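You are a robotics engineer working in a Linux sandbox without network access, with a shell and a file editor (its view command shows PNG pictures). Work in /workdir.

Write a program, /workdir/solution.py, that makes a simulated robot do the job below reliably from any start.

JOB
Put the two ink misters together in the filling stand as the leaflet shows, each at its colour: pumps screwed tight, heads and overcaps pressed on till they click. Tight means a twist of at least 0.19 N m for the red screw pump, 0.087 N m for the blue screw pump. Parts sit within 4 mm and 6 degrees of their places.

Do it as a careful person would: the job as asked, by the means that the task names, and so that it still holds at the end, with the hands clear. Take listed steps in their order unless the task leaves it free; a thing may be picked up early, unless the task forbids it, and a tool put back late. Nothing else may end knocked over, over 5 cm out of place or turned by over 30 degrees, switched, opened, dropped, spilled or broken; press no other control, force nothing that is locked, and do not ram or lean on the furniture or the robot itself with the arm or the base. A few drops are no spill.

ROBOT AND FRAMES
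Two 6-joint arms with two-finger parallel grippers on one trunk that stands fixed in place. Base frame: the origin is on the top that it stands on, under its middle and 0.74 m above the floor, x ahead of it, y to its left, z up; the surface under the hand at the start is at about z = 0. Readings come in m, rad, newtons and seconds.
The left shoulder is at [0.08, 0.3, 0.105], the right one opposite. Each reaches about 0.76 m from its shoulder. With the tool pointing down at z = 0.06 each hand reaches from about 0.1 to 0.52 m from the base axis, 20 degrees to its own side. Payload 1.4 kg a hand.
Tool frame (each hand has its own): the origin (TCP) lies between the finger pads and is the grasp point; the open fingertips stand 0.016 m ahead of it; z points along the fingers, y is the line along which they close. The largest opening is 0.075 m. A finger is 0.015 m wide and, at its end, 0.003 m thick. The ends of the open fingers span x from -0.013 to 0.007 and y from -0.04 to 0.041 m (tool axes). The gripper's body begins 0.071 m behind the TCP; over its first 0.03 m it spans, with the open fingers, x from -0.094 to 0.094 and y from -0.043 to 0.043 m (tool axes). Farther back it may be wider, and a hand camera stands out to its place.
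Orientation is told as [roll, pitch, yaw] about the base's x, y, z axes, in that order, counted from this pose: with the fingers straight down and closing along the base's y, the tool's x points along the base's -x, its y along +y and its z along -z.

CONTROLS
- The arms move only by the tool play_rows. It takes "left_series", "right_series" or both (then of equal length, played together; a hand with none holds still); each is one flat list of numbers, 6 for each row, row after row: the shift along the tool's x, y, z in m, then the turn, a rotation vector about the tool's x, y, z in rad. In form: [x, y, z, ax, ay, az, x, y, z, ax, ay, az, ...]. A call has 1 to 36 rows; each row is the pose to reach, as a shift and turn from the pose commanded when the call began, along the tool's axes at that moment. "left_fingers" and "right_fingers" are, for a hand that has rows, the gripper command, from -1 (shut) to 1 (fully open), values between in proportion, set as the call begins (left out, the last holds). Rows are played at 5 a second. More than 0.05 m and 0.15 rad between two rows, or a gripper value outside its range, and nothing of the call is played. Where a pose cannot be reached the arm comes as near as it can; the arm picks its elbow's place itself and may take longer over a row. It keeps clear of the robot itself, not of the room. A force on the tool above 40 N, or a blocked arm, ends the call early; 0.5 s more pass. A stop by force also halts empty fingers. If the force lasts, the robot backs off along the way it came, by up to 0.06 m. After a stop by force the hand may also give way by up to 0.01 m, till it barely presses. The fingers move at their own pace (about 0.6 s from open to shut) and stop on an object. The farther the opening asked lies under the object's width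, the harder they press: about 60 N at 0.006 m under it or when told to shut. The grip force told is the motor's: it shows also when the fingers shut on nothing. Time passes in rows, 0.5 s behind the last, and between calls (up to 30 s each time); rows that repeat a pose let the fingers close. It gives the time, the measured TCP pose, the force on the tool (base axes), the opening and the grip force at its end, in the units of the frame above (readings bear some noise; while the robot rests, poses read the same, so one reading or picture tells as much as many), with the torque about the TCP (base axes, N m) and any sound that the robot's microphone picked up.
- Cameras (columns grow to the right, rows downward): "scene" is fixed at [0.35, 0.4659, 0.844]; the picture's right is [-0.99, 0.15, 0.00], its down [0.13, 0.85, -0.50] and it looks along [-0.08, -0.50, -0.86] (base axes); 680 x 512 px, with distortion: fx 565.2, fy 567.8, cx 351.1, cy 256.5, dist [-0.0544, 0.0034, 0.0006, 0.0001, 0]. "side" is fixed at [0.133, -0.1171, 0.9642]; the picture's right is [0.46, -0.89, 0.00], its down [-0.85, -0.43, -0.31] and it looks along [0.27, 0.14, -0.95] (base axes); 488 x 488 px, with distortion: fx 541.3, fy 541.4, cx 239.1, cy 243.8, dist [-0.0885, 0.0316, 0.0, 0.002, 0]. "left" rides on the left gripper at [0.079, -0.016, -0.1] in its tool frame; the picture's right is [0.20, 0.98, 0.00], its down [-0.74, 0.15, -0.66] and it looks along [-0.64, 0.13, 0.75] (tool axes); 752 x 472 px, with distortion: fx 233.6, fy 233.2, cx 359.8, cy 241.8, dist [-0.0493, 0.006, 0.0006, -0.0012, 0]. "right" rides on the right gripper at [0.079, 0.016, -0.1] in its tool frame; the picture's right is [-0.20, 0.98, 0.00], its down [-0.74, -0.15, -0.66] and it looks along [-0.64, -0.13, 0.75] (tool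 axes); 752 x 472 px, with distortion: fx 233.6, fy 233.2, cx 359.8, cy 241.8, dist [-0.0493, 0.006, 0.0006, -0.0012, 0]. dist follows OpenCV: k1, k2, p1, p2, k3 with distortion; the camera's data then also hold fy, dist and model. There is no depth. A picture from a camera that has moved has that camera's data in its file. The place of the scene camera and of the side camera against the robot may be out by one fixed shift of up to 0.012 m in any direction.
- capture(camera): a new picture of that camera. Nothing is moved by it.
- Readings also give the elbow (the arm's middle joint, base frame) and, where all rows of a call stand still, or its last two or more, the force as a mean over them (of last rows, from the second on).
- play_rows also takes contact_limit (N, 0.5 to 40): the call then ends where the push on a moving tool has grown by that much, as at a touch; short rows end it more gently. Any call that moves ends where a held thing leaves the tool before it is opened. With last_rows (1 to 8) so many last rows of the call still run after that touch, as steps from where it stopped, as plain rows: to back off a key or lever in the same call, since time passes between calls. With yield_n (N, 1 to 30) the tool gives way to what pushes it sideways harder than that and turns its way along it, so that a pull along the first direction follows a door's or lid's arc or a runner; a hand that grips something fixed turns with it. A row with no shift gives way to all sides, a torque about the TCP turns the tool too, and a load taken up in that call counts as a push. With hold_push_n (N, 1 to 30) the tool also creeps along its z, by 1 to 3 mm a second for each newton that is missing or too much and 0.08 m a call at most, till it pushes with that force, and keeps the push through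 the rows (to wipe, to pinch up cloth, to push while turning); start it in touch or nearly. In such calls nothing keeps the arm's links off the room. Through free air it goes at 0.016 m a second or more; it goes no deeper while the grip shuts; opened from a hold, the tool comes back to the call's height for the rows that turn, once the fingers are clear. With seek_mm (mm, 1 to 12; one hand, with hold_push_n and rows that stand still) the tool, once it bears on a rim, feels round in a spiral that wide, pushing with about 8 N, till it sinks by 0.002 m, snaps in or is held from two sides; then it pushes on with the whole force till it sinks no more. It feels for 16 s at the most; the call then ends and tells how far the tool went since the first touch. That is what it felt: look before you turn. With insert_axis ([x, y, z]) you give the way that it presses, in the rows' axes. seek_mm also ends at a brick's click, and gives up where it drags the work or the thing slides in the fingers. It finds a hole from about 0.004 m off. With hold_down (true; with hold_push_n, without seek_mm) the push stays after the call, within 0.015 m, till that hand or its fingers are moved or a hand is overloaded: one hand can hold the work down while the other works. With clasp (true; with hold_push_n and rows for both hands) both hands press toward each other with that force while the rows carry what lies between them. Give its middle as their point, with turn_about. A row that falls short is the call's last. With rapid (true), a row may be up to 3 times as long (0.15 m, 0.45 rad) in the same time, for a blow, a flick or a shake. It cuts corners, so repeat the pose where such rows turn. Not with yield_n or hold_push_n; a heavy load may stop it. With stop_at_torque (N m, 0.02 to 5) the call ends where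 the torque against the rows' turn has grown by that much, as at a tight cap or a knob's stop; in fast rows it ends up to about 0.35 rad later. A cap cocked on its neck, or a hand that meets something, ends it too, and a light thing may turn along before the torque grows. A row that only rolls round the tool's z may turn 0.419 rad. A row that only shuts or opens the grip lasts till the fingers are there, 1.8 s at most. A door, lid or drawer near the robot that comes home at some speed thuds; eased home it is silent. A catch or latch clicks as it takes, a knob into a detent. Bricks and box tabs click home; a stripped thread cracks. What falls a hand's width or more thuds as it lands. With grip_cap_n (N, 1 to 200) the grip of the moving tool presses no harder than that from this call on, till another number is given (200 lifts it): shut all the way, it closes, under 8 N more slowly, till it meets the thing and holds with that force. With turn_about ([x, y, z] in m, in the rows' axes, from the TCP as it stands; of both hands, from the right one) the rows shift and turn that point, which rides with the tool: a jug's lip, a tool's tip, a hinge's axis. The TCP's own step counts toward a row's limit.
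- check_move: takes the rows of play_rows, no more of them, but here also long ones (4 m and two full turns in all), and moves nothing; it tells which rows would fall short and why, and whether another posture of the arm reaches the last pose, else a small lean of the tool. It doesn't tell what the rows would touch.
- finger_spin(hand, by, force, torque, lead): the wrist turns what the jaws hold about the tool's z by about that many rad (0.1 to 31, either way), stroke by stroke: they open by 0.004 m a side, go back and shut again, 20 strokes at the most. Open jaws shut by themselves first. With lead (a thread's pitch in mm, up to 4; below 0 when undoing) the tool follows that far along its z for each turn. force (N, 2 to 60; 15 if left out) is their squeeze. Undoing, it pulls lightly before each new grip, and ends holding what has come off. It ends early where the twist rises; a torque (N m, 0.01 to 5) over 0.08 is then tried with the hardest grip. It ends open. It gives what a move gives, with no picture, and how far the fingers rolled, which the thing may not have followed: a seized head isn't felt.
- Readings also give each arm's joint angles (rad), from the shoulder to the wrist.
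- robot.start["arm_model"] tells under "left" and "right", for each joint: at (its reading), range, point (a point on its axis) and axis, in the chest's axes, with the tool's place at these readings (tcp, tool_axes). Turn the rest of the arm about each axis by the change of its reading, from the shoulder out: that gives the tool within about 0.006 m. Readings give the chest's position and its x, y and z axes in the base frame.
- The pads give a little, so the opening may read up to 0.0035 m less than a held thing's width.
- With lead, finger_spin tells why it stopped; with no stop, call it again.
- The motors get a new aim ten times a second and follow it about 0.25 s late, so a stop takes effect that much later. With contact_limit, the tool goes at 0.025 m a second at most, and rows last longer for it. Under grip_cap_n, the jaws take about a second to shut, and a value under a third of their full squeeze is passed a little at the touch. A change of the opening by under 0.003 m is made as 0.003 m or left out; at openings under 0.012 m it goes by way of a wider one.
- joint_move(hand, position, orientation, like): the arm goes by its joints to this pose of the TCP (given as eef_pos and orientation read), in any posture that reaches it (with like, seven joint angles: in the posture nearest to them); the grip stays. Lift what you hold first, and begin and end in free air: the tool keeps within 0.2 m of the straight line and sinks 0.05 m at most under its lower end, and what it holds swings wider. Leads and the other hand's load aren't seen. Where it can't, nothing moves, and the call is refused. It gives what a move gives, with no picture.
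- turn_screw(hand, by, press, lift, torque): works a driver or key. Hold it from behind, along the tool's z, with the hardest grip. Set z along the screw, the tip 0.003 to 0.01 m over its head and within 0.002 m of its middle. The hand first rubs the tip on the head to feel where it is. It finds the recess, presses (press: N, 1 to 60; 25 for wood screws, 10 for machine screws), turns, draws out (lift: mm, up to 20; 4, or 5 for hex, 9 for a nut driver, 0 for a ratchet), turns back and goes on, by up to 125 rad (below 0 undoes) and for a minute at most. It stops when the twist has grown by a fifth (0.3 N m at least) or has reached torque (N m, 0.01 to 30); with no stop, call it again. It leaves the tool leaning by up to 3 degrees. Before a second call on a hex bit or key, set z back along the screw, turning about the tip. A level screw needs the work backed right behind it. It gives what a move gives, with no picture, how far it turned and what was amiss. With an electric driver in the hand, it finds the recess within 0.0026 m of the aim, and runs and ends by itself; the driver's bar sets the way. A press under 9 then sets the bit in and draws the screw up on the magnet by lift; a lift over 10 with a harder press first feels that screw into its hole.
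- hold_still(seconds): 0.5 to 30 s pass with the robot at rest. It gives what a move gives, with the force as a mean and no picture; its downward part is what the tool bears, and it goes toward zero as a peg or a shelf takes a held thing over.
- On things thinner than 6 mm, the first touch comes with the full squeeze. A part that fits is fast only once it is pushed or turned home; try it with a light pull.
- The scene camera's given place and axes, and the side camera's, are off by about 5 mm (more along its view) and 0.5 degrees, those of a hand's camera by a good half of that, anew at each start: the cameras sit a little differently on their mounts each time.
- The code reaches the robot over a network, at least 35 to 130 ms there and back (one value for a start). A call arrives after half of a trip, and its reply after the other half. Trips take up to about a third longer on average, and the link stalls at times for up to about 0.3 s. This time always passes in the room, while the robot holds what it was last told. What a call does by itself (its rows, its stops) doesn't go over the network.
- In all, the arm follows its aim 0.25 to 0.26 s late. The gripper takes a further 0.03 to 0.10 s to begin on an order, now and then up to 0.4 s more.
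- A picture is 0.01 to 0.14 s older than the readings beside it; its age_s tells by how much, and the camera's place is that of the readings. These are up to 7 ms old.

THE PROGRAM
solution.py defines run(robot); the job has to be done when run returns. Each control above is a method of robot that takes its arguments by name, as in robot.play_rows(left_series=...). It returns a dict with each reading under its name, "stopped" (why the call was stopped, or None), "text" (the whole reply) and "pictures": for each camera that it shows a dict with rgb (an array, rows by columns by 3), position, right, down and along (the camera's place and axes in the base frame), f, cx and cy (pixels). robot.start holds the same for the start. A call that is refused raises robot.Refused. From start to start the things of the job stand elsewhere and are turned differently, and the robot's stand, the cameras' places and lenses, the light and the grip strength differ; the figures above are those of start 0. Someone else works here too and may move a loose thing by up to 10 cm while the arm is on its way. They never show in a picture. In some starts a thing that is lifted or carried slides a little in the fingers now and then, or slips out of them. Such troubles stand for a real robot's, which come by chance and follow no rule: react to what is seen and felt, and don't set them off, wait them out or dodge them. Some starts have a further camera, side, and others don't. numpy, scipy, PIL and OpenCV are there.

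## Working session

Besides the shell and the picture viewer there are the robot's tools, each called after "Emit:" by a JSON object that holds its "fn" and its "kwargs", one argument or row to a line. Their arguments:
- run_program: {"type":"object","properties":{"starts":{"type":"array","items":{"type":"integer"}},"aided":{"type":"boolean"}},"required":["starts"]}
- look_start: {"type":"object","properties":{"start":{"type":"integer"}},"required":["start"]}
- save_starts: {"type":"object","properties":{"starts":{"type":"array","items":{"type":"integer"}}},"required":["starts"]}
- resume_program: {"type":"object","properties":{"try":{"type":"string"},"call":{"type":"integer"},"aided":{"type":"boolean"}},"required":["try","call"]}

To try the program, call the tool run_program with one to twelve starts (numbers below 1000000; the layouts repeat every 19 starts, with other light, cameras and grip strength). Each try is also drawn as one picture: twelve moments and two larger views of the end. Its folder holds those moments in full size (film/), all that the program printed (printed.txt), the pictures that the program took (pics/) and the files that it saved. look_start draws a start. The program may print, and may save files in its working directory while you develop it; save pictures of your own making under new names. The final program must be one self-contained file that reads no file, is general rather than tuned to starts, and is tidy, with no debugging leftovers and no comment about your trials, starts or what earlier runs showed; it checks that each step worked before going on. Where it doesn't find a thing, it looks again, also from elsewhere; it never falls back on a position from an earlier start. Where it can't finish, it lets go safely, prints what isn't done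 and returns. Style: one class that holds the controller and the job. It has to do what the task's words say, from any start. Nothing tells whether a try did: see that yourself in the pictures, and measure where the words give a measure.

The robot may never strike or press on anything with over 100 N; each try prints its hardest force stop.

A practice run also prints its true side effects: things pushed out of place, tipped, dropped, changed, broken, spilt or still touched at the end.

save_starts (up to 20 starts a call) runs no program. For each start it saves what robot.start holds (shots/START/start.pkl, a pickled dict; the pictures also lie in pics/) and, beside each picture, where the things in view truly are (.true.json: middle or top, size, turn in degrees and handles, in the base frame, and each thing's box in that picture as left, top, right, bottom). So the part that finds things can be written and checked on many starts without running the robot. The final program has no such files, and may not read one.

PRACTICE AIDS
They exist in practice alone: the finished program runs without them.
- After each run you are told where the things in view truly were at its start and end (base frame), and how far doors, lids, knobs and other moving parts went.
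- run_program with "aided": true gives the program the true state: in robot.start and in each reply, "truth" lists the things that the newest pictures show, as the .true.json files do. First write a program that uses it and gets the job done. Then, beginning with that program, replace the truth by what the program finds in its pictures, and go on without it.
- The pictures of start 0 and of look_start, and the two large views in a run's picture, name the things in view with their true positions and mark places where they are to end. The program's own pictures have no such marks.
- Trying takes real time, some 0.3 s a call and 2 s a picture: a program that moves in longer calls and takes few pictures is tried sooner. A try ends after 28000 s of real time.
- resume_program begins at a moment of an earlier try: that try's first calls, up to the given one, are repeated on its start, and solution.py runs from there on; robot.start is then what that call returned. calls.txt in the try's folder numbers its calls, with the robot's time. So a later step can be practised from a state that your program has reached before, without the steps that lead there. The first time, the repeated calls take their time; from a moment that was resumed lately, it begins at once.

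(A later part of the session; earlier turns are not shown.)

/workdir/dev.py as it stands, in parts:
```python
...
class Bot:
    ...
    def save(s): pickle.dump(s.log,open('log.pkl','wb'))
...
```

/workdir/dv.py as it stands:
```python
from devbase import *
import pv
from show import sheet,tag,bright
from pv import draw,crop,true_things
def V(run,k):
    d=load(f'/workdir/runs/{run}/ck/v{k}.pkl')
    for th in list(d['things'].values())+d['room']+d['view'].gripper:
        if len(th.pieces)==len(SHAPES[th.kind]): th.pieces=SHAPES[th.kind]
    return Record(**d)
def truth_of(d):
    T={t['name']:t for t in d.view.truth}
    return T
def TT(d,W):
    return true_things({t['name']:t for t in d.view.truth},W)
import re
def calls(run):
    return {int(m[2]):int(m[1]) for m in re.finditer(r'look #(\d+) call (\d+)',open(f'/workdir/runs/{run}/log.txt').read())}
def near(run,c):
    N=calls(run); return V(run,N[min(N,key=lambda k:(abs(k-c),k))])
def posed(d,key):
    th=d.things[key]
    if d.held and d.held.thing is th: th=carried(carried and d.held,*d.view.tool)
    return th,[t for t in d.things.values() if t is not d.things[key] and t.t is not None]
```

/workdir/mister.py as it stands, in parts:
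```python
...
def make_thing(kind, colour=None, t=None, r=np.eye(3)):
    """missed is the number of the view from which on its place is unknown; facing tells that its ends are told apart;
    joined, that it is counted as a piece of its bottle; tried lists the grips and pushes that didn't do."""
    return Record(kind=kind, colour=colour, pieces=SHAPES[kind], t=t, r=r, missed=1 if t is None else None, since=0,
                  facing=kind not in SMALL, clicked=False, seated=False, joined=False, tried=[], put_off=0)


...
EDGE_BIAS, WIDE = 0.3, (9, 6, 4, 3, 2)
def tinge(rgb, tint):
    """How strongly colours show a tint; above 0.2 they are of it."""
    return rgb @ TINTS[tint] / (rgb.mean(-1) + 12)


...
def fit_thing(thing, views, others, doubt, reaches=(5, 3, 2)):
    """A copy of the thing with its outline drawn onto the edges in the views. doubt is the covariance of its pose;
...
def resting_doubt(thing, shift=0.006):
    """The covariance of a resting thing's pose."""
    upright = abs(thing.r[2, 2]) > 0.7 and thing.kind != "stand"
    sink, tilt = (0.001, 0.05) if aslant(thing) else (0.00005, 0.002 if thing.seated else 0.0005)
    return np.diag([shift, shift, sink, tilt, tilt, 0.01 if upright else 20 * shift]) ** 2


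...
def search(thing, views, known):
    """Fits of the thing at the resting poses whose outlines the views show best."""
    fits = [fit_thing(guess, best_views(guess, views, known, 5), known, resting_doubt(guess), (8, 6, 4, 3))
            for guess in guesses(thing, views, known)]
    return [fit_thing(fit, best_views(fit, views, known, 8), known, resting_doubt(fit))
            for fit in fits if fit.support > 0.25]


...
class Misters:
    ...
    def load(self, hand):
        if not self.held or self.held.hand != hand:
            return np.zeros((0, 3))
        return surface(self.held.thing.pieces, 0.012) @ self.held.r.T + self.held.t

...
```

Emit:
{"fn": "run_program", "kwargs": {
  "starts": [48,49,50,51,52,53,54,55],
  "aided": true
}}

```text
start 48: the program ran to its end; ended at 817 s after 585 calls; force stops 0; side effects: none; picture: runs/073_start48/film.png
truly, at the start (base frame, m): filling stand middle [0.284, 0.056, 0.023], turned 180.0 degrees; red spray bottle middle [0.463, 0.097, 0.051], turned -146.0 degrees; blue spray bottle middle [0.353, 0.249, 0.051], turned -33.0 degrees; red screw pump middle [0.425, -0.173, 0.066], turned -90.0 degrees; red spray head middle [0.337, -0.016, 0.015], turned -5.0 degrees; red overcap middle [0.381, 0.304, 0.021], turned -34.0 degrees; blue screw pump middle [0.425, -0.107, 0.066], turned -90.0 degrees; blue spray head middle [0.284, 0.234, 0.015], turned -177.0 degrees; blue overcap middle [0.406, 0.041, 0.021], turned 153.0 degrees; pump rack middle [0.425, -0.14, 0.045], turned -90.0 degrees; mister project board middle [0.355, 0.1, 0.004], turned -90.0 degrees; mister leaflet middle [0.625, 0.1, 0.133], turned -90.0 degrees; folded teal t-shirt middle [0.326, -0.704, 0.01],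 turned -91.0 degrees; folded teal t-shirt middle [0.321, -0.709, 0.03], turned -89.0 degrees
truly, at the end (base frame, m): filling stand middle [0.284, 0.056, 0.023], turned 180.0 degrees; red spray bottle middle [0.463, 0.097, 0.051], turned -146.0 degrees; blue spray bottle middle [0.353, 0.249, 0.051], turned -33.0 degrees; red screw pump middle [0.425, -0.173, 0.066], turned -90.0 degrees; red spray head middle [0.337, -0.016, 0.015], turned -5.0 degrees; red overcap middle [0.381, 0.304, 0.021], turned -34.0 degrees; blue screw pump middle [0.425, -0.107, 0.066], turned -90.0 degrees; blue spray head middle [0.284, 0.234, 0.015], turned -177.0 degrees; blue overcap middle [0.406, 0.041, 0.021], turned 153.0 degrees; pump rack middle [0.425, -0.14, 0.045], turned -90.0 degrees; mister project board middle [0.355, 0.1, 0.004], turned -90.0 degrees; folded teal t-shirt middle [0.321, -0.709, 0.03], turned -89.0 degrees; folded teal t-shirt middle [0.326, -0.704, 0.01], turned -91.0 degrees; mister leaflet middle [0.625, 0.1, 0.133], turned -90.0 degrees
Stopped, since the blue pump isn't found. Not done: red bottle, blue bottle, red pump, blue pump, red head, blue head, red cap, blue cap.
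calls 585 t 817

start 49: the program ran to its end; ended at 1260 s after 496 calls; force stops 0; side effects: none; picture: runs/073_start49/film.png
truly, at the start (base frame, m): filling stand middle [0.267, -0.051, 0.023], turned -91.0 degrees; red spray bottle middle [0.418, -0.02, 0.051], turned -4.0 degrees; blue spray bottle middle [0.395, 0.1, 0.051], turned -74.0 degrees; red screw pump middle [0.363, -0.325, 0.066], turned -91.0 degrees; red spray head middle [0.263, -0.236, 0.015], turned 25.0 degrees; red overcap middle [0.312, 0.134, 0.021], turned -29.0 degrees; blue screw pump middle [0.364, -0.259, 0.066], turned -91.0 degrees; blue spray head middle [0.317, -0.022, 0.015], turned -88.0 degrees; blue overcap middle [0.357, -0.097, 0.021], turned -59.0 degrees; pump rack middle [0.364, -0.292, 0.045], turned -91.0 degrees; mister project board middle [0.297, -0.051, 0.004], turned -91.0 degrees; mister leaflet middle [0.581, -0.05, 0.133], turned -89.0 degrees
truly, at the end (base frame, m): filling stand middle [0.267, -0.051, 0.023], turned -91.0 degrees; red spray bottle middle [0.277, -0.006, 0.055], turned 180.0 degrees; blue spray bottle middle [0.275, -0.095, 0.055], turned 25.0 degrees; red screw pump middle [0.277, -0.006, 0.072], turned 178.0 degrees; red spray head middle [0.277, -0.006, 0.121], turned -1.0 degrees; red overcap middle [0.277, -0.006, 0.12], turned 90.0 degrees; blue screw pump middle [0.275, -0.095, 0.072], turned 112.0 degrees; blue spray head middle [0.275, -0.095, 0.121], turned 72.0 degrees; blue overcap middle [0.275, -0.095, 0.12], turned 171.0 degrees; pump rack middle [0.364, -0.293, 0.045], turned -90.0 degrees; mister project board middle [0.297, -0.051, 0.004], turned -91.0 degrees; mister leaflet middle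 [0.581, -0.05, 0.133], turned -89.0 degrees
Both misters are put together.
calls 496 t 1260 330:the red head isn't seen where it was

start 50: the program ran to its end; ended at 1460 s after 542 calls; force stops 0; side effects: none; picture: runs/073_start50/film.png
truly, at the start (base frame, m): filling stand middle [0.294, 0.094, 0.023], turned -20.0 degrees; red spray bottle middle [0.439, 0.13, 0.051], turned -59.0 degrees; blue spray bottle middle [0.415, 0.356, 0.051], turned 101.0 degrees; red screw pump middle [0.425, -0.123, 0.066], turned -90.0 degrees; red spray head middle [0.346, -0.001, 0.015], turned -10.0 degrees; red overcap middle [0.348, 0.306, 0.021], turned -67.0 degrees; blue screw pump middle [0.425, -0.057, 0.066], turned -90.0 degrees; blue spray head middle [0.345, 0.201, 0.015], turned -63.0 degrees; blue overcap middle [0.432, 0.016, 0.021], turned 178.0 degrees; mister project board middle [0.355, 0.15, 0.004], turned -90.0 degrees; pump rack middle [0.425, -0.09, 0.045], turned -90.0 degrees; mister leaflet middle [0.625, 0.15, 0.133], turned -90.0 degrees; folded teal t-shirt middle [0.326, -0.654, 0.01], turned -91.0 degrees; folded teal t-shirt middle [0.321, -0.659, 0.03], turned -89.0 degrees
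truly, at the end (base frame, m): filling stand middle [0.294, 0.094, 0.023], turned -20.0 degrees; red spray bottle middle [0.256, 0.116, 0.055], turned 74.0 degrees; blue spray bottle middle [0.34, 0.085, 0.055], turned -129.0 degrees; red screw pump middle [0.256, 0.116, 0.072], turned 136.0 degrees; red spray head middle [0.256, 0.116, 0.121], turned 59.0 degrees; red overcap middle [0.256, 0.116, 0.12], turned 177.0 degrees; blue screw pump middle [0.34, 0.085, 0.072], turned 111.0 degrees; blue spray head middle [0.34, 0.085, 0.121], turned -81.0 degrees; blue overcap middle [0.34, 0.085, 0.12], turned 55.0 degrees; mister project board middle [0.355, 0.15, 0.004], turned -90.0 degrees; folded teal t-shirt middle [0.321, -0.659, 0.03], turned -89.0 degrees; folded teal t-shirt middle [0.326, -0.654, 0.01], turned -91.0 degrees; pump rack middle [0.425, -0.09, 0.045], turned -90.0 degrees; mister leaflet middle [0.625, 0.15, 0.133], turned -90.0 degrees
Both misters are put together.
calls 542 t 1460 54:the left arm was stopped: stopped in row 11 (left hand): the held thing left the tool; the commanded pose is now the measured one; 71:the left arm was stopped: stopped in row 7 (left hand): the held thing left the tool; the commanded pose is now the measured one; 401:the red cap isn't seen where it was

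start 51: the program ran to its end; ended at 1735 s after 635 calls; force stops 0; side effects: none; picture: runs/073_start51/film.png
truly, at the start (base frame, m): filling stand middle [0.325, 0.0, 0.023], turned -90.0 degrees; red spray bottle middle [0.411, 0.027, 0.051], turned 167.0 degrees; blue spray bottle middle [0.411, 0.187, 0.051], turned 114.0 degrees; red screw pump middle [0.425, -0.273, 0.066], turned -90.0 degrees; red spray head middle [0.362, -0.131, 0.015], turned -5.0 degrees; red overcap middle [0.331, 0.185, 0.021], turned -92.0 degrees; blue screw pump middle [0.425, -0.207, 0.066], turned -90.0 degrees; blue spray head middle [0.29, 0.14, 0.015], turned 35.0 degrees; blue overcap middle [0.379, -0.051, 0.021], turned -85.0 degrees; pump rack middle [0.425, -0.24, 0.045], turned -90.0 degrees; mister project board middle [0.355, 0.0, 0.004], turned -90.0 degrees; mister leaflet middle [0.632, 0.06, 0.133], turned -90.0 degrees
truly, at the end (base frame, m): filling stand middle [0.325, 0.0, 0.023], turned -90.0 degrees; red spray bottle middle [0.334, 0.046, 0.055], turned -18.0 degrees; blue spray bottle middle [0.334, -0.045, 0.055], turned -90.0 degrees; red screw pump middle [0.334, 0.046, 0.072], turned 135.0 degrees; red spray head middle [0.334, 0.046, 0.121], turned -30.0 degrees; red overcap middle [0.334, 0.046, 0.12], turned 102.0 degrees; blue screw pump middle [0.334, -0.045, 0.072], turned 120.0 degrees; blue spray head middle [0.334, -0.045, 0.121], turned -4.0 degrees; blue overcap middle [0.334, -0.045, 0.12], turned 175.0 degrees; pump rack middle [0.426, -0.24, 0.045], turned -90.0 degrees; mister project board middle [0.355, 0.0, 0.004], turned -90.0 degrees
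Both misters are put together.
calls 635 t 1735 352:the red head isn't seen where it was; 488:the red bottle isn't seen where it was

start 52: the program ran to its end; ended at 1335 s after 503 calls; force stops 0; side effects: none; picture: runs/073_start52/film.png
truly, at the start (base frame, m): filling stand middle [0.242, 0.02, 0.023], turned 88.0 degrees; red spray bottle middle [0.243, 0.262, 0.051], turned 116.0 degrees; blue spray bottle middle [0.423, 0.203, 0.051], turned 156.0 degrees; red screw pump middle [0.375, -0.223, 0.066], turned -90.0 degrees; red spray head middle [0.244, -0.128, 0.015], turned 93.0 degrees; red overcap middle [0.304, 0.265, 0.021], turned -5.0 degrees; blue screw pump middle [0.375, -0.157, 0.066], turned -90.0 degrees; blue spray head middle [0.309, 0.207, 0.015], turned -62.0 degrees; blue overcap middle [0.392, -0.076, 0.021], turned -6.0 degrees; pump rack middle [0.375, -0.19, 0.045], turned -90.0 degrees; mister project board middle [0.305, 0.05, 0.004], turned -90.0 degrees; mister leaflet middle [0.575, 0.05, 0.133], turned -90.0 degrees
truly, at the end (base frame, m): filling stand middle [0.242, 0.02, 0.023], turned 88.0 degrees; red spray bottle middle [0.233, -0.023, 0.055], turned -152.0 degrees; blue spray bottle middle [0.235, 0.065, 0.055], turned -53.0 degrees; red screw pump middle [0.233, -0.023, 0.072], turned 141.0 degrees; red overcap middle [0.233, -0.023, 0.12], turned 134.0 degrees; blue screw pump middle [0.235, 0.065, 0.072], turned 133.0 degrees; blue overcap middle [0.235, 0.065, 0.12], turned 106.0 degrees; pump rack middle [0.375, -0.19, 0.045], turned -90.0 degrees; mister project board middle [0.305, 0.05, 0.004], turned -90.0 degrees; folded teal t-shirt middle [0.271, -0.759, 0.03],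 turned -89.0 degrees; folded teal t-shirt middle [0.276, -0.754, 0.01], turned -91.0 degrees; mister leaflet middle [0.575, 0.05, 0.133], turned -90.0 degrees
Both misters are put together.
calls 503 t 1335

start 53: the program ran to its end; ended at 1178 s after 472 calls; force stops 0; side effects: none; picture: runs/073_start53/film.png
truly, at the start (base frame, m): filling stand middle [0.325, 0.0, 0.023], turned -90.0 degrees; red spray bottle middle [0.455, -0.01, 0.051], turned -104.0 degrees; blue spray bottle middle [0.378, 0.177, 0.051], turned 146.0 degrees; red screw pump middle [0.425, -0.273, 0.066], turned -90.0 degrees; red spray head middle [0.344, -0.14, 0.015], turned 100.0 degrees; red overcap middle [0.335, 0.2, 0.024], turned -90.0 degrees; blue screw pump middle [0.425, -0.207, 0.066], turned -90.0 degrees; blue spray head middle [0.304, 0.107, 0.015], turned -134.0 degrees; blue overcap middle [0.467, -0.074, 0.021], turned 84.0 degrees; pump rack middle [0.425, -0.24, 0.045], turned -90.0 degrees; mister project board middle [0.355, 0.0, 0.004], turned -90.0 degrees; mister leaflet middle [0.625, 0.0, 0.133], turned -90.0 degrees
truly, at the end (base frame, m): filling stand middle [0.325, 0.0, 0.023], turned -90.0 degrees; red spray bottle middle [0.334, 0.045, 0.055], turned 75.0 degrees; blue spray bottle middle [0.334, -0.044, 0.055], turned -36.0 degrees; red screw pump middle [0.334, 0.045, 0.072], turned 138.0 degrees; red spray head middle [0.334, 0.045, 0.121], turned 81.0 degrees; red overcap middle [0.334, 0.045, 0.12], turned 180.0 degrees; blue screw pump middle [0.334, -0.044, 0.072], turned 128.0 degrees; blue overcap middle [0.334, -0.044, 0.12], turned 176.0 degrees; pump rack middle [0.425, -0.24, 0.045], turned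 -90.0 degrees; mister project board middle [0.355, 0.0, 0.004], turned -90.0 degrees
Both misters are put together.
calls 472 t 1178

start 54: the program ran to its end; ended at 1134 s after 462 calls; force stops 0; side effects: none; picture: runs/073_start54/film.png
truly, at the start (base frame, m): filling stand middle [0.236, 0.049, 0.023], turned -27.0 degrees; red spray bottle middle [0.297, 0.267, 0.051], turned 71.0 degrees; blue spray bottle middle [0.369, 0.194, 0.051], turned -146.0 degrees; red screw pump middle [0.361, -0.188, 0.066], turned -90.0 degrees; red spray head middle [0.232, -0.091, 0.015], turned 46.0 degrees; red overcap middle [0.27, 0.284, 0.024], turned -90.0 degrees; blue screw pump middle [0.361, -0.122, 0.066], turned -90.0 degrees; blue spray head middle [0.293, 0.221, 0.015], turned -98.0 degrees; blue overcap middle [0.377, 0.029, 0.021], turned 132.0 degrees; pump rack middle [0.361, -0.155, 0.045], turned -90.0 degrees; mister leaflet middle [0.581, 0.108, 0.133], turned -89.0 degrees; mister project board middle [0.291, 0.084, 0.004], turned -90.0 degrees; folded teal t-shirt middle [0.276, -0.704, 0.01], turned -91.0 degrees; folded teal t-shirt middle [0.271, -0.709, 0.03], turned -89.0 degrees
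truly, at the end (base frame, m): filling stand middle [0.236, 0.049, 0.023], turned -27.0 degrees; red spray bottle middle [0.201, 0.077, 0.055], turned -157.0 degrees; blue spray bottle middle [0.28, 0.036, 0.055], turned 14.0 degrees; red screw pump middle [0.201, 0.077, 0.072], turned 146.0 degrees; red spray head middle [0.201, 0.077, 0.121], turned 54.0 degrees; red overcap middle [0.201, 0.077, 0.12], turned -177.0 degrees; blue screw pump middle [0.28, 0.036, 0.072], turned 129.0 degrees; blue spray head middle [0.28, 0.036, 0.121], turned -97.0 degrees; blue overcap middle [0.28, 0.036, 0.12], turned 79.0 degrees; pump rack middle [0.361, -0.156, 0.045], turned -90.0 degrees; mister project board middle [0.291, 0.084, 0.004], turned -90.0 degrees; folded teal t-shirt middle [0.271, -0.709, 0.03], turned -89.0 degrees; folded teal t-shirt middle [0.276, -0.704, 0.01], turned -91.0 degrees; mister leaflet middle [0.581, 0.108, 0.133], turned -89.0 degrees
Both misters are put together.
calls 462 t 1134

start 55: the program ran to its end; ended at 1452 s after 555 calls; force stops 0; side effects: none; picture: runs/073_start55/film.png
truly, at the start (base frame, m): filling stand middle [0.255, 0.089, 0.023], turned 176.0 degrees; red spray bottle middle [0.423, 0.078, 0.051], turned 14.0 degrees; blue spray bottle middle [0.383, 0.02, 0.051], turned -166.0 degrees; red screw pump middle [0.375, -0.223, 0.066], turned -90.0 degrees; red spray head middle [0.268, -0.124, 0.015], turned 155.0 degrees; red overcap middle [0.327, 0.215, 0.021], turned 149.0 degrees; blue screw pump middle [0.375, -0.157, 0.066], turned -90.0 degrees; blue overcap middle [0.353, -0.086, 0.021], turned -178.0 degrees; pump rack middle [0.375, -0.19, 0.045], turned -90.0 degrees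; mister project board middle [0.305, 0.05, 0.004], turned -90.0 degrees; mister leaflet middle [0.575, 0.05, 0.133], turned -90.0 degrees
truly, at the end (base frame, m): filling stand middle [0.255, 0.089, 0.023], turned 176.0 degrees; red spray bottle middle [0.3, 0.076, 0.055], turned -150.0 degrees; blue spray bottle middle [0.208, 0.085, 0.055], turned 82.0 degrees; red screw pump middle [0.3, 0.076, 0.072], turned 152.0 degrees; red spray head middle [0.3, 0.076, 0.121], turned 128.0 degrees; red overcap middle [0.3, 0.076, 0.12], turned 91.0 degrees; blue screw pump middle [0.208, 0.085, 0.072], turned 178.0 degrees; blue overcap middle [0.208, 0.085, 0.12], turned -94.0 degrees; pump rack middle [0.375, -0.19, 0.045], turned -90.0 degrees; mister project board middle [0.305, 0.05, 0.004], turned -90.0 degrees; folded teal t-shirt middle [0.271, -0.759, 0.03], turned -89.0 degrees; folded teal t-shirt middle [0.276, -0.754, 0.01], turned -91.0 degrees; mister leaflet middle [0.575, 0.05, 0.133], turned -90.0 degrees
Both misters are put together.
calls 555 t 1452
```

```bash
cd /workdir; grep -v "^ *place\|^ *glide\|^ *fly" runs/073_start48/log.txt | cut -c1-160 | head -70; sed -n '/^def guesses/,/^def search/p' mister.py; sed -n '/def look_at/,/def link_arms/p' src/50_control.py
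```

```text
sweep
 look #1 call 7 left  ['stand', 'red bottle', 'blue bottle', 'red pump', 'blue pump', 'red head', 'blue head', 'red cap', 'blue cap']
 look #2 call 9 left  
 look #3 call 11 left  
 look #4 call 13 left  
 look #5 call 15 left  
 look #6 call 17 left  
 look #7 call 19 left  
 look #8 call 21 left  
 look #9 call 24 right  
 look #10 call 26 right  
 look #11 call 28 right  
 look #12 call 30 right  
 look #13 call 32 right  
 look #14 call 34 right  
 look #15 call 36 right  
 look #16 call 38 right  
found stand [279.   56.2   8. ] t0.0 TRUE [279.   56.2   8. ] t0 y180
found red bottle [457.9  96.9   8. ] t0.0 TRUE [458.   97.2   8. ] t0 y-146
found blue bottle [347.8 249.3   8. ] t0.0 TRUE [348.  249.2   8. ] t0 y-33
sweep
 look #17 call 41 left  ['red pump']
 look #18 call 43 left  
 look #19 call 45 left  
 look #20 call 47 left  
 look #21 call 49 left  
 look #22 call 51 left  
 look #23 call 53 left  
 look #24 call 55 left  
 look #25 call 58 right  
 look #26 call 60 right  
 look #27 call 62 right  
 look #28 call 64 right  
 look #29 call 66 right  
 look #30 call 68 right  
 look #31 call 70 right  
 look #32 call 72 right  
sweep
 look #33 call 75 left  ['red pump']
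 look #34 call 77 left  
 look #35 call 79 left  
 look #36 call 81 left  
 look #37 call 83 left  
 look #38 call 85 left  
 look #39 call 87 left  
 look #40 call 89 left  
 look #41 call 92 right  
 look #42 call 94 right  
 look #43 call 96 right  
 look #44 call 98 right  
 look #45 call 100 right  
 look #46 call 102 right  
 look #47 call 104 right  
 look #48 call 106 right  
look_at [382.2 300.   21.5]
 look #49 call 109 left  
sweep
 look #50 call 111 left  ['red pump']
 look #51 call 113 left  
 look #52 call 115 left  
 look #53 call 117 left  
 look #54 call 119 left  
 look #55 call 121 left  
 look #56 call 123 left  
 look #57 call 125 left  
 look #58 call 128 right  
 look #59 call 130 right  
 look #60 call 132 right  
 look #61 call 134 right  
 look #62 call 136 right  
def guesses(thing, views, known):
    """The resting poses of the thing that most views agree on."""
    pieces = [piece for piece in thing.pieces if piece.tint in ("ink", "red", "blue")]
    seen = {tint: blobs(views, tint, known) for tint in {tint_of(thing, piece) for piece in pieces}}
    level = [other for other in known if other.kind != "leaflet"]
    for tilt, height, turns in RESTS[thing.kind]:
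        hangs = thing.kind == "pump" and not tilt
        floors = [RACK_Z] if hangs else [MAT_Z] if thing.kind == "stand" else [0, MAT_Z, 0.014, STAND_Z, RACK_Z]
        ts, rs, feet = [np.zeros((0, 3))], [], []
        spins = about(2, np.arange(turns) * 2 * np.pi / turns)
        for r, piece, floor in product(spins @ about(1, tilt), pieces[:2], floors):
            for eye, directions, _ in seen[tint_of(thing, piece)]:
                rise = floor + height + r[2] @ piece.centre - eye[2]
                ts.append(eye + directions * rise / np.minimum(directions[:, 2:], -1e-3) - r @ piece.centre)
                rs += [r] * len(directions)
                feet += [MAT_Z if hangs else floor] * len(directions)
        ts, rs = np.concatenate(ts), np.reshape(rs, (-1, 3, 3))
        middles = ts + rs @ pieces[0].centre
        good = clearance(level, np.c_[middles[:, :2], np.array(feet) - 0.001], 0.001) < 0
        good &= (clearance(known, middles, 0.001) > 0) & (np.abs(middles[:, :2] - [0.35, 0]) < [0.3, 0.62]).all(1)
        ts, rs = ts[good], rs[good]
        votes = np.zeros(len(ts))
        for piece in pieces:
            for eye, directions, sizes in seen[tint_of(thing, piece)]:
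                ways = ts + rs @ piece.centre - eye
                far = np.linalg.norm(ways, axis=1, keepdims=True)
                aside = (far ** 2 - (ways @ directions.T) ** 2) / (0.002 + 0.4 * piece.girth) ** 2
                votes += np.exp(-aside - (np.log(sizes * far / piece.girth + 0.1) / 0.45) ** 2).max(1)
        for _ in range(5 if turns == 1 else 12):
            if not len(votes) or votes.max() < 0.02:
                break
            k = votes.argmax()
            votes[(np.linalg.norm(ts - ts[k], axis=1) < 0.008) & (np.abs(rs - rs[k]).max((1, 2)) < 0.2)] = 0
            yield make_thing(thing.kind, thing.colour, ts[k], rs[k])


def best_views(thing, views, others, count):
    edges = [edge for edge in (outline(view, thing, others) for view in views) if edge]
    edges.sort(key=lambda edge: -len(edge.points) / np.linalg.norm(edge.view.t - thing.t) / edge.view.slack)
    return [edge.view for edge in edges[:count]]


def leaning(fit, views, known):
    """A part fitted anew, free to lean and to rise."""
    if fit.kind == "stand" or fit.sightings < 2:
        return fit
    doubt = pivoted(np.diag([0.004] * 3 + [0.2] * 3) ** 2, middle_of(fit) - fit.t)
    return fit_thing(fit, best_views(fit, views, known, 8), known, doubt, (8, 6, 5, 4, 3, 2))


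def search(thing, views, known):
    def look_at(self, point, way=None):
        """A view of a point from a direction, or else from one that the latest views haven't had."""
        r = hand_pose(np.arange(24) * np.pi / 12, np.array([[0.0], [0.3], [0.6]])) + np.zeros((4, 1, 1, 1, 1))
        p = point - r[..., 0] * 0.025 - r[..., 2] * np.array([0.05, 0.09, 0.13, 0.16])[:, None, None, None]
        p, r = p[p[..., 2] > 0.135], r[p[..., 2] > 0.135]
        sights = p + r @ [0.079, 0, -0.1] - point
        far, sights = np.linalg.norm(sights, axis=1), unit(sights)
        if way is None:
            earlier = unit([view.t - point for view in self.views[-4:]])
            merit = np.minimum(np.arccos(np.clip(sights @ earlier.T, -1, 1)).min(1), 0.7)
        else:
            merit = 2 * sights @ way
        merit += (cast(self.resting(), point + 0.003 * UP, sights).depths > far) - 2 * far
        options = []
        for hand in [self.held.hand] if self.held else HANDS:
            arm = self.arms[hand]
            worth = rate(arm, p, r, self.opening(hand), 0, self.obstacles(hand), self.load(hand))[1]
            options += [Record(merit=worth[k] + merit[k] - 0.15 * arm.parked, hand=hand, p=p[k], r=r[k])
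                        for k in np.flatnonzero(worth > 0.7)]
        best = self.best_reached(options)
        if not best:
            raise RuntimeError("no camera can be brought to look")
        self.travel(best.hand, best.q)
        return self.look(best.hand)

    def sweep(self):
        """Views of the whole board, with the cameras turned differently from one time to the next."""
        roll, self.sweeps = np.eye(6)[5] * (0, 0.5, -0.5, 0.25, -0.25)[self.sweeps % 5], self.sweeps + 1
        for hand in [self.held.hand] if self.held else HANDS:
            arm = self.arms[hand]
            for q in arm.survey:
                self.travel(hand, np.clip(q + roll, arm.limits[:, 0] + 0.02, arm.limits[:, 1] - 0.02))
                self.look(hand)

    def link_arms(self):
```

```bash
cd /workdir; grep "found\|^!!" runs/073_start48/log.txt | cut -c1-160; cat > /tmp/x.py <<'E'
from dv import *
from PIL import Image, ImageDraw
run='073_start48'
ims=[]
for k in (12,13,14,15,5,6):
    d=V(run,k); v=d.view
    im=Image.fromarray(v.rgb).resize((600,377)); ImageDraw.Draw(im).text((4,4),str(k),fill=(255,255,0)); ims.append(im)
S=Image.new('RGB',(1800,754))
for i,im in enumerate(ims): S.paste(im,((i%3)*600,(i//3)*377))
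S.save('view/a.png')
E
sh py /tmp/x.py; sed -n '/^def blobs/,/^def guesses/p' mister.py; sed -n '/^def tint_mask/,/^def [a-z]*(/p' mister.py | head -30
```

```text
found stand [279.   56.2   8. ] t0.0 TRUE [279.   56.2   8. ] t0 y180
found red bottle [457.9  96.9   8. ] t0.0 TRUE [458.   97.2   8. ] t0 y-146
found blue bottle [347.8 249.3   8. ] t0.0 TRUE [348.  249.2   8. ] t0 y-33
found red pump [371.6 306.3  21.5] t90.0 TRUE [ 420.  -172.8   82.5] t0 y-90
def blobs(views, tint, known):
    """The patches of a tint that the known things don't explain, as (eye, directions, angular radii) of each view."""
    found = []
    for view in views:
        mask = tinge(view.smooth.astype(np.float32), tint) > 0.2
        explained = np.zeros_like(mask)
        explained[mask] = cast(known + view.gripper, view.t, rays(view, np.argwhere(mask)[:, ::-1])).tints == tint
        _, _, stats, centres = cv2.connectedComponentsWithStats((mask & ~grow(explained, 2)).astype(np.uint8))
        big = np.flatnonzero(stats[1:, 4] >= 12) + 1
        directions = rays(view, centres[big])
        sizes = np.sqrt(stats[big, 4] / np.pi * (directions @ view.r[:, 2]) ** 3) / view.lens[0, 0]
        found += [(view.t, directions, sizes)] * bool(len(big))
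    return found


def guesses(thing, views, known):
```

View /workdir/view/a.png

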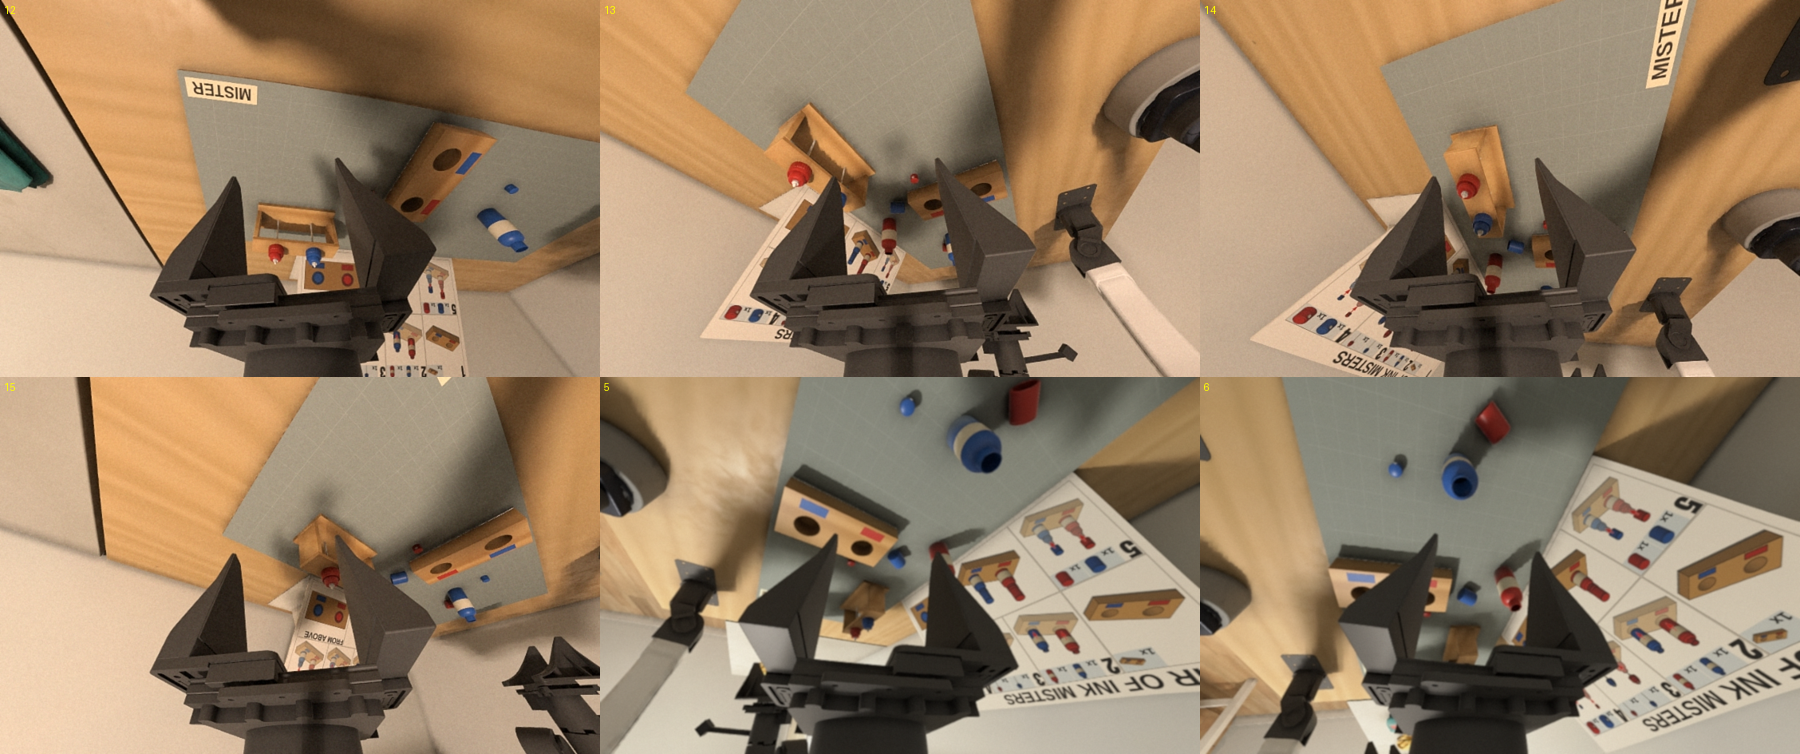

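```bash
cd /workdir; sed -n '/^def tinge/,/^def fit_thing/p' mister.py | head -90; cat > /tmp/x.py <<'E'
from dv import *
run='073_start48'
s=load(f'runs/{run}/ck/v17.pkl')
things=s['things']; room=s['room']
views=[V(run,k).view for k in range(1,17)]
from PIL import Image
import glob
print(sorted(glob.glob(f'runs/{run}/ck/s*.pkl')))
vs=[V(run,k).view for k in range(17,33)]
known=room+[things['stand',None],things['bottle','red'],things['bottle','blue']]
for c,t in (('red',[0.420,-0.1728,0.082]),('blue',[0.420,-0.1068,0.082])):
    th=make_thing('pump',c,np.array(t))
    for v in vs:
        f=fit_thing(th,[v],known,resting_doubt(th,0.003),WIDE)
        if f.expected: print(c,v.number,v.hand,v.slack,'sup %.2f/%d'%(f.support,f.expected),(f.t-th.t)*1000)
    th.missed=1
    for f in sorted(search(th,vs,known),key=lambda f:-f.support)[:4]: print(' search',f.t*1000,'%.2f'%f.support,f.sightings,f.r[2,2])
ims=[]
for v in vs[11:15]:
    for tint in ('red','blue'):
        ims.append((np.clip(tinge(v.smooth.astype(np.float32),tint)/0.2,0,1)**4*255).astype(np.uint8))
S=np.vstack([np.hstack(ims[0::2]),np.hstack(ims[1::2])]); Image.fromarray(S).resize((1800,565)).save('view/a.png')
E
sh py /tmp/x.py
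```

```text
def tinge(rgb, tint):
    """How strongly colours show a tint; above 0.2 they are of it."""
    return rgb @ TINTS[tint] / (rgb.mean(-1) + 12)


def glancing(piece, points, eye):
    """Which points lie on the far rim of an end that is seen so flatly that it loses its tint in the shade."""
    sights, offsets = unit(eye - points), points - piece.centre
    ends = np.sign(offsets[:, 2]) * (np.abs(offsets[:, 2]) > np.ptp(piece.points[:, 2]) / 2 - 0.0013)
    return (0 < ends * sights[:, 2]) & (ends * sights[:, 2] < 0.55) & ((offsets * sights)[:, :2].sum(1) < -0.002)


def outline(view, thing, others):
    """Points on the thing's visible colour edges (in its own frame), with their tints and outward normals. A bottle
    is known by its top; only from close behind its foot is it known by its lower body."""
    eye, found = (view.t - thing.t) @ thing.r, []
    behind = thing.kind == "bottle" and eye[2] < 0 and np.linalg.norm(eye) < 0.15
    shaded = behind or thing.kind != "bottle" and np.linalg.norm(middle_of(thing) - view.tool[0]) < 0.028
    for piece in thing.pieces:
        c = (piece.points - eye) @ thing.r.T @ view.r
        if piece.edged == behind or c[:, 2].min() < 0.015:
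            continue
        flat = c[:, :2] / c[:, 2:] * view.lens[0, 0]
        ring = cv2.convexHull(flat.astype(np.float32), returnPoints=False)[:, 0]
        ring = np.r_[ring, ring[0]]
        sides = np.diff(flat[ring], axis=0)
        marks = np.r_[0, np.cumsum(np.linalg.norm(sides, axis=1))]
        if cv2.contourArea(flat[ring].astype(np.float32)) < 1.4 * marks[-1]:
            continue
        wanted = np.arange(0.5, marks[-1], max(2.0, marks[-1] / 60))
        points = np.stack([np.interp(wanted, marks, piece.points[ring, i]) for i in range(3)], 1)
        outward = unit(sides[np.searchsorted(marks, wanted) - 1])[:, ::-1] * [1, -1]
        kept = ~(shaded & glancing(piece, points, eye))
        found.append((points[kept], outward[kept], np.full(kept.sum(), id(piece))))
    if not found:
        return None
    points, outward, pieces = map(np.concatenate, zip(*found))
    c = (points - eye) @ thing.r.T @ view.r
    pixels, pixel = to_pixels(view, c), np.c_[outward, 0 * c[:, 0]] * c[:, 2:] / view.lens[0, 0]
    good = ((pixels > 6) & (pixels < np.array(view.rgb.shape[1::-1]) - 7)).all(1) & (np.abs(c[:, 0]) < 2 * c[:, 2])
    if good.sum() < 6:
        return None
    inner, outer = (cast([thing] + others + view.gripper, view.t, unit(c + k * pixel) @ view.r.T) for k in (-1, 3))
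    white = inner.tints == ""
    good &= (inner.pieces == pieces) & (outer.depths > np.linalg.norm(c, axis=1) - 0.012)
    good &= np.where(white, outer.tints == thing.colour, outer.tints != inner.tints)
    normals = unit(to_pixels(view, c + pixel[:, [1, 0, 2]] * [1, -1, 0]) - pixels)[:, ::-1] * [-1, 1]
    normals[white] *= -1
    tints = np.where(white, outer.tints, inner.tints)
    return Record(view=view, points=points[good], normals=normals[good], tints=tints[good]) if good.sum() >= 6 else None


def find_edges(edge, pixels, reach):
    """How far along each normal (pixels) the tint ends; NaN where it doesn't."""
    offsets = np.arange(-reach - 2.5, reach + 2.6, 0.5)
    rgb = sample(edge.view.smooth, pixels[:, None] + edge.normals[:, None] * offsets[:, None]).astype(np.float32)
    signal = np.einsum("nkc,nc->nk", rgb, np.array([TINTS[tint] for tint in edge.tints]))
    share = signal / (rgb.mean(-1) + 12)
    drop = signal[:, 3:-7] + signal[:, 4:-6] - signal[:, 6:-4] - signal[:, 7:-3]
    crossing = (share[:, 1:-9] > 0.2) & (share[:, 9:-1] < 0.55 * share[:, 1:-9])
    k = (drop * crossing / (1 + (offsets[5:-5] / reach) ** 2)).argmax(1)
    near = np.clip(k[:, None] + np.arange(-3, 4), 0, drop.shape[1] - 1)
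    weights = np.take_along_axis(drop, near, 1)
    weights = np.maximum(weights - 0.5 * weights.max(1, keepdims=True), 1e-9)
    return np.where(crossing.any(1), (offsets[5:-5][near] * weights).sum(1) / weights.sum(1) + EDGE_BIAS, np.nan)


def fit_thing(thing, views, others, doubt, reaches=(5, 3, 2)):
['runs/073_start48/ck/s585.pkl']
red 19 left 0.5 sup 0.82/41 [ 0.53 -1.52  0.  ]
red 20 left 0.5 sup 0.84/36 [ 0.58 -1.22  0.  ]
red 23 left 0.5 sup 0.81/47 [ 0.21 -1.46  0.  ]
red 25 right 0.5 sup 0.80/20 [0.47 0.93 0.  ]
red 26 right 0.5 sup 0.86/66 [1.04 0.17 0.  ]
red 27 right 0.5 sup 0.83/35 [1.18 0.06 0.  ]
red 28 right 0.5 sup 0.84/38 [ 0.9  -0.28  0.  ]
red 30 right 0.5 sup 0.86/47 [0.65 0.18 0.  ]
 search [321.97  -2.43  13.5 ] 0.31 8 -2.4965364823342386e-05
 search [317.87 -10.15  13.49] 0.31 8 -6.057242922067384e-05
 search [319.08 -25.05  13.5 ] 0.24 8 -1.877789703193811e-05
 search [322.73 -29.1   13.49] 0.24 8 -5.4374056668389e-05
blue 19 left 0.5 sup 0.71/26 [-0.71 -0.13 -0.  ]
blue 20 left 0.5 sup 0.84/57 [-0.9   0.53 -0.  ]
blue 23 left 0.5 sup 0.81/46 [-0.46 -0.33 -0.  ]
blue 24 left 0.5 sup 0.77/34 [-0.21 -0.7   0.  ]
blue 25 right 0.5 sup 0.76/57 [-0.24  0.35 -0.  ]
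blue 29 right 0.5 sup 0.78/39 [ 0.47 -0.08  0.  ]
blue 30 right 0.5 sup 0.65/44 [-0.03  0.34 -0.  ]
blue 31 right 0.5 sup 0.86/28 [-0.26  0.28  0.  ]
```

View /workdir/view/a.png

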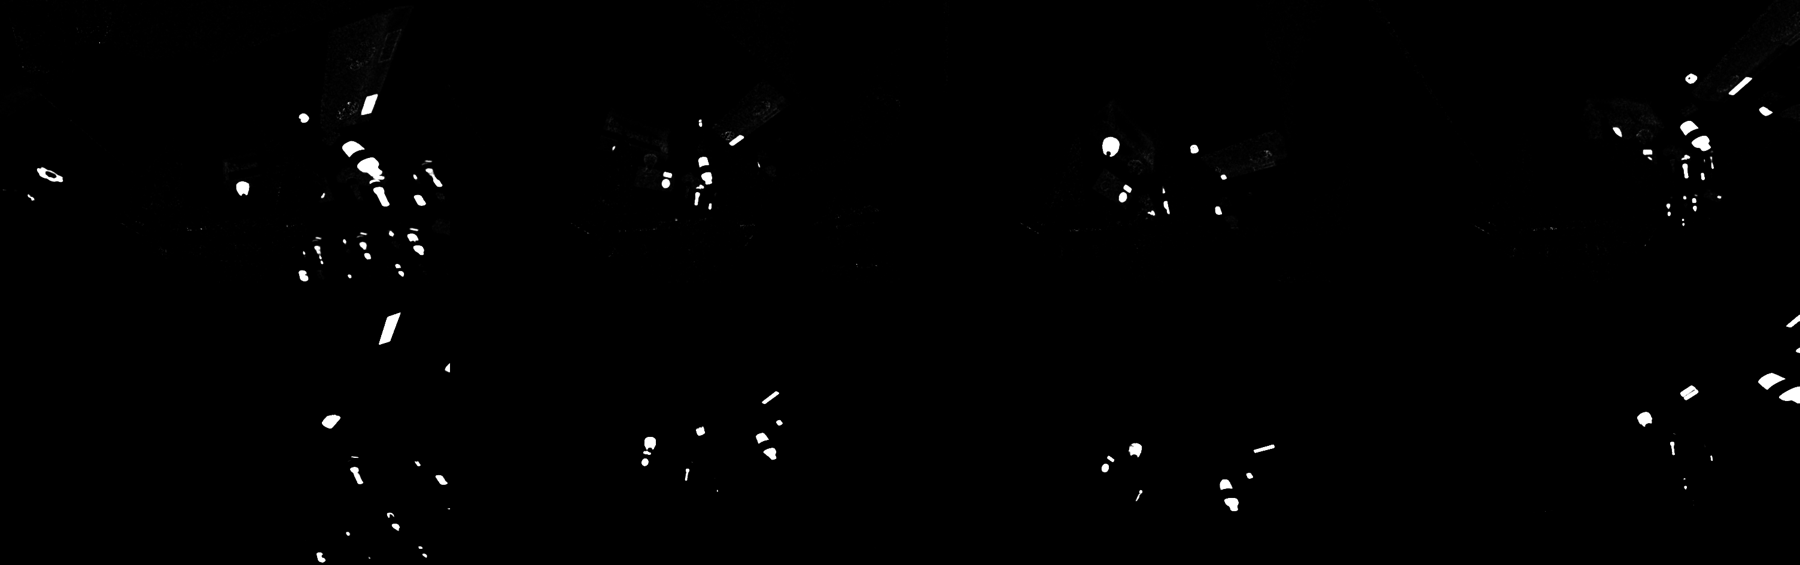

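```bash
cd /workdir; sed -n '/^def find_board/,/^def [a-z_]*(.*/p' mister.py; grep -n '"board"\|"leaflet"\|"table"' src/*.py; cat > /tmp/x.py <<'E'
from dv import *
import glob
for run in sorted(os.listdir('runs')):
    if run<'034' or not os.path.exists(f'runs/{run}/ck/v17.pkl'): continue
    d=load(f'runs/{run}/ck/v17.pkl')
    if len(d['room'])<2 or not d['view'].truth: continue
    T={}
    for k in range(1,17):
        try: T.update({t['name']:t for t in load(f'runs/{run}/ck/v{k}.pkl')['view'].truth})
        except Exception: pass
    if 'filling stand' not in T: continue
    w=(d['things']['stand',None].t-T['filling stand']['centre'])*[1,1,0]
    b=T['mister project board']
    print(run,((d['room'][1].t-w-b['centre'])*1000)[:2].round(),b['centre'][:2],b['size'][:2],b['yaw'], 'leaf',((np.array(T['mister leaflet']['centre'])-b['centre'])*1000)[:2].round() if 'mister leaflet' in T else '')
E
sh py /tmp/x.py
```

```text
def find_board(views):
    """The middle of the grey board."""
    xs, ys = np.arange(0, 0.7, 0.004), np.arange(-0.75, 0.75, 0.004)
    cells = np.stack(np.broadcast_arrays(xs[:, None], ys, MAT_Z), -1)
    votes, counts = np.zeros(cells.shape[:2]), np.full(cells.shape[:2], 0.5)
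    for view in views:
        pixels = project(view, cells)
        rgb = sample(view.smooth, pixels).astype(np.float32)
        seen = (rgb.max(-1) > 0) & (pixels[..., 1] < view.lens[1, 2]) & ((cells - view.t) @ view.r[:, 2] > 0.05)
        votes += seen * np.where(tinge(rgb, "wood") > 0.12, -1, 1)
        counts += seen
    cover = cv2.boxFilter(votes / counts, -1, (211, 85), borderType=cv2.BORDER_CONSTANT)
    i, j = np.unravel_index(cover.argmax(), cover.shape)
    return np.array([xs[i], ys[j], 0])


def hollowness(thing, views, others):
src/30_shapes.py:36:    "board": [block(None, (-170, 170), (-420, 420), (0, 8))],
src/30_shapes.py:37:    "leaflet": [convex([(x, y, z) for x, z in ((172, 0), (313, 265), (600, 265), (600, 0)) for y in (-900, 900)])],
src/30_shapes.py:38:    "table": [block(None, (-300, 900), (-900, 900), (-90, 0)), lathe(None, (0, 60), (900, 60))],
src/40_seeing.py:149:    level = [other for other in known if other.kind != "leaflet"]
src/50_control.py:15:        self.room = [make_thing("table", None, np.zeros(3))]
src/50_control.py:310:        known = self.room + [make_thing("board", None, find_board(self.views))]
src/50_control.py:327:        self.room += [make_thing("board", None, middle), make_thing("leaflet", None, middle)]
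034_start11 [-2. -2.] [0.297, -0.051] [0.84, 0.34] -91.0 leaf [284.   1.]
034_start4 [2. 2.] [0.305, 0.1] [0.84, 0.34] -90.0 leaf [270.   0.]
034_start5 [-2.  2.] [0.343, 0.01] [0.84, 0.34] -90.0 leaf [285.   2.]
034_start6 [ 2. -2.] [0.355, 0.0] [0.84, 0.34] -90.0 leaf [274.  20.]
034_start7 [2. 2.] [0.355, 0.0] [0.84, 0.34] -90.0 leaf [270.   0.]
034_start8 [ 2. -2.] [0.345, 0.011] [0.84, 0.34] -90.0 leaf [280. -11.]
044_start1 [-2.  2.] [0.355, 0.05] [0.84, 0.34] -90.0 leaf [270.   0.]
044_start10 [2. 2.] [0.355, 0.1] [0.84, 0.34] -90.0 leaf [270.   0.]
044_start11 [-2. -2.] [0.297, -0.051] [0.84, 0.34] -91.0 leaf [284.   1.]
044_start12 [ 2. -2.] [0.355, 0.15] [0.84, 0.34] -90.0 leaf [270.   0.]
044_start13 [ 2. -2.] [0.355, 0.0] [0.84, 0.34] -90.0 leaf [277.  60.]
044_start14 [ 2. -2.] [0.305, 0.05] [0.84, 0.34] -90.0 leaf [270.   0.]
044_start15 [2. 2.] [0.355, 0.0] [0.84, 0.34] -90.0 leaf [270.   0.]
044_start16 [2. 2.] [0.291, 0.084] [0.84, 0.34] -90.0 leaf [290.  24.]
044_start17 [2. 2.] [0.305, 0.05] [0.84, 0.34] -90.0 leaf [270.   0.]
044_start18 [2. 2.] [0.355, 0.05] [0.84, 0.34] -90.0 leaf [270.   0.]
044_start9 [2. 3.] [0.343, 0.096] [0.84, 0.34] -91.0 leaf [282.   4.]
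046_start20 [-2.  2.] [0.355, 0.05] [0.84, 0.34] -90.0 leaf [270.   0.]
046_start21 [2. 2.] [0.355, 0.1] [0.84, 0.34] -90.0 leaf [270.   0.]
046_start22 [ 2. -2.] [0.355, 0.0] [0.84, 0.34] -90.0 leaf [270.   0.]
046_start23 [2. 2.] [0.305, 0.1] [0.84, 0.34] -90.0 leaf [270.   0.]
046_start24 [ 2. -2.] [0.343, 0.01] [0.84, 0.34] -90.0 leaf [285.   2.]
046_start25 [ 2. -2.] [0.355, 0.0] [0.84, 0.34] -90.0 leaf [274.  20.]
046_start26 [2. 2.] [0.355, 0.0] [0.84, 0.34] -90.0 leaf [270.   0.]
050_start30 [ 2. -2.] [0.297, -0.051] [0.84, 0.34] -91.0 leaf [284.   1.]
050_start33 [ 2. -2.] [0.305, 0.05] [0.84, 0.34] -90.0 leaf [270.   0.]
051_start27 [ 2. -2.] [0.345, 0.011] [0.84, 0.34] -90.0 leaf [280. -11.]
051_start28 [2. 3.] [0.343, 0.096] [0.84, 0.34] -91.0 leaf [282.   4.]
052_start29 [2. 2.] [0.355, 0.1] [0.84, 0.34] -90.0 leaf [270.   0.]
052_start30 [ 2. -2.] [0.297, -0.051] [0.84, 0.34] -91.0 leaf [284.   1.]
052_start31 [2. 2.] [0.355, 0.15] [0.84, 0.34] -90.0 leaf [270.   0.]
054_start29 [2. 2.] [0.355, 0.1] [0.84, 0.34] -90.0 leaf [270.   0.]
054_start31 [ 2. -2.] [0.355, 0.15] [0.84, 0.34] -90.0 leaf [270.   0.]
054_start32 [ 2. -2.] [0.355, 0.0] [0.84, 0.34] -90.0 leaf [277.  60.]
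054_start33 [ 2. -2.] [0.305, 0.05] [0.84, 0.34] -90.0 leaf [270.   0.]
056_start34 [2. 2.] [0.355, 0.0] [0.84, 0.34] -90.0 leaf [270.   0.]
056_start35 [2. 2.] [0.291, 0.084] [0.84, 0.34] -90.0 leaf [290.  24.]
056_start36 [2. 2.] [0.305, 0.05] [0.84, 0.34] -90.0 leaf [270.   0.]
056_start37 [2. 2.] [0.355, 0.05] [0.84, 0.34] -90.0 leaf [270.   0.]
062_start46 [ 2. -2.] [0.345, 0.011] [0.84, 0.34] -90.0 leaf [280. -11.]
073_start48 [  2. 418.] [0.355, 0.1] [0.84, 0.34] -90.0 leaf [270.   0.]
073_start49 [ 2. -2.] [0.297, -0.051] [0.84, 0.34] -91.0 leaf [284.   1.]
073_start50 [2. 2.] [0.355, 0.15] [0.84, 0.34] -90.0 leaf [270.   0.]
073_start51 [ 2. -2.] [0.355, 0.0] [0.84, 0.34] -90.0 leaf [277.  60.]
073_start52 [2. 2.] [0.305, 0.05] [0.84, 0.34] -90.0 leaf [270.   0.]
073_start53 [2. 2.] [0.355, 0.0] [0.84, 0.34] -90.0 leaf [270.   0.]
073_start54 [2. 2.] [0.291, 0.084] [0.84, 0.34] -90.0 leaf [290.  24.]
073_start55 [-2. -2.] [0.305, 0.05] [0.84, 0.34] -90.0 leaf [270.   0.]
```

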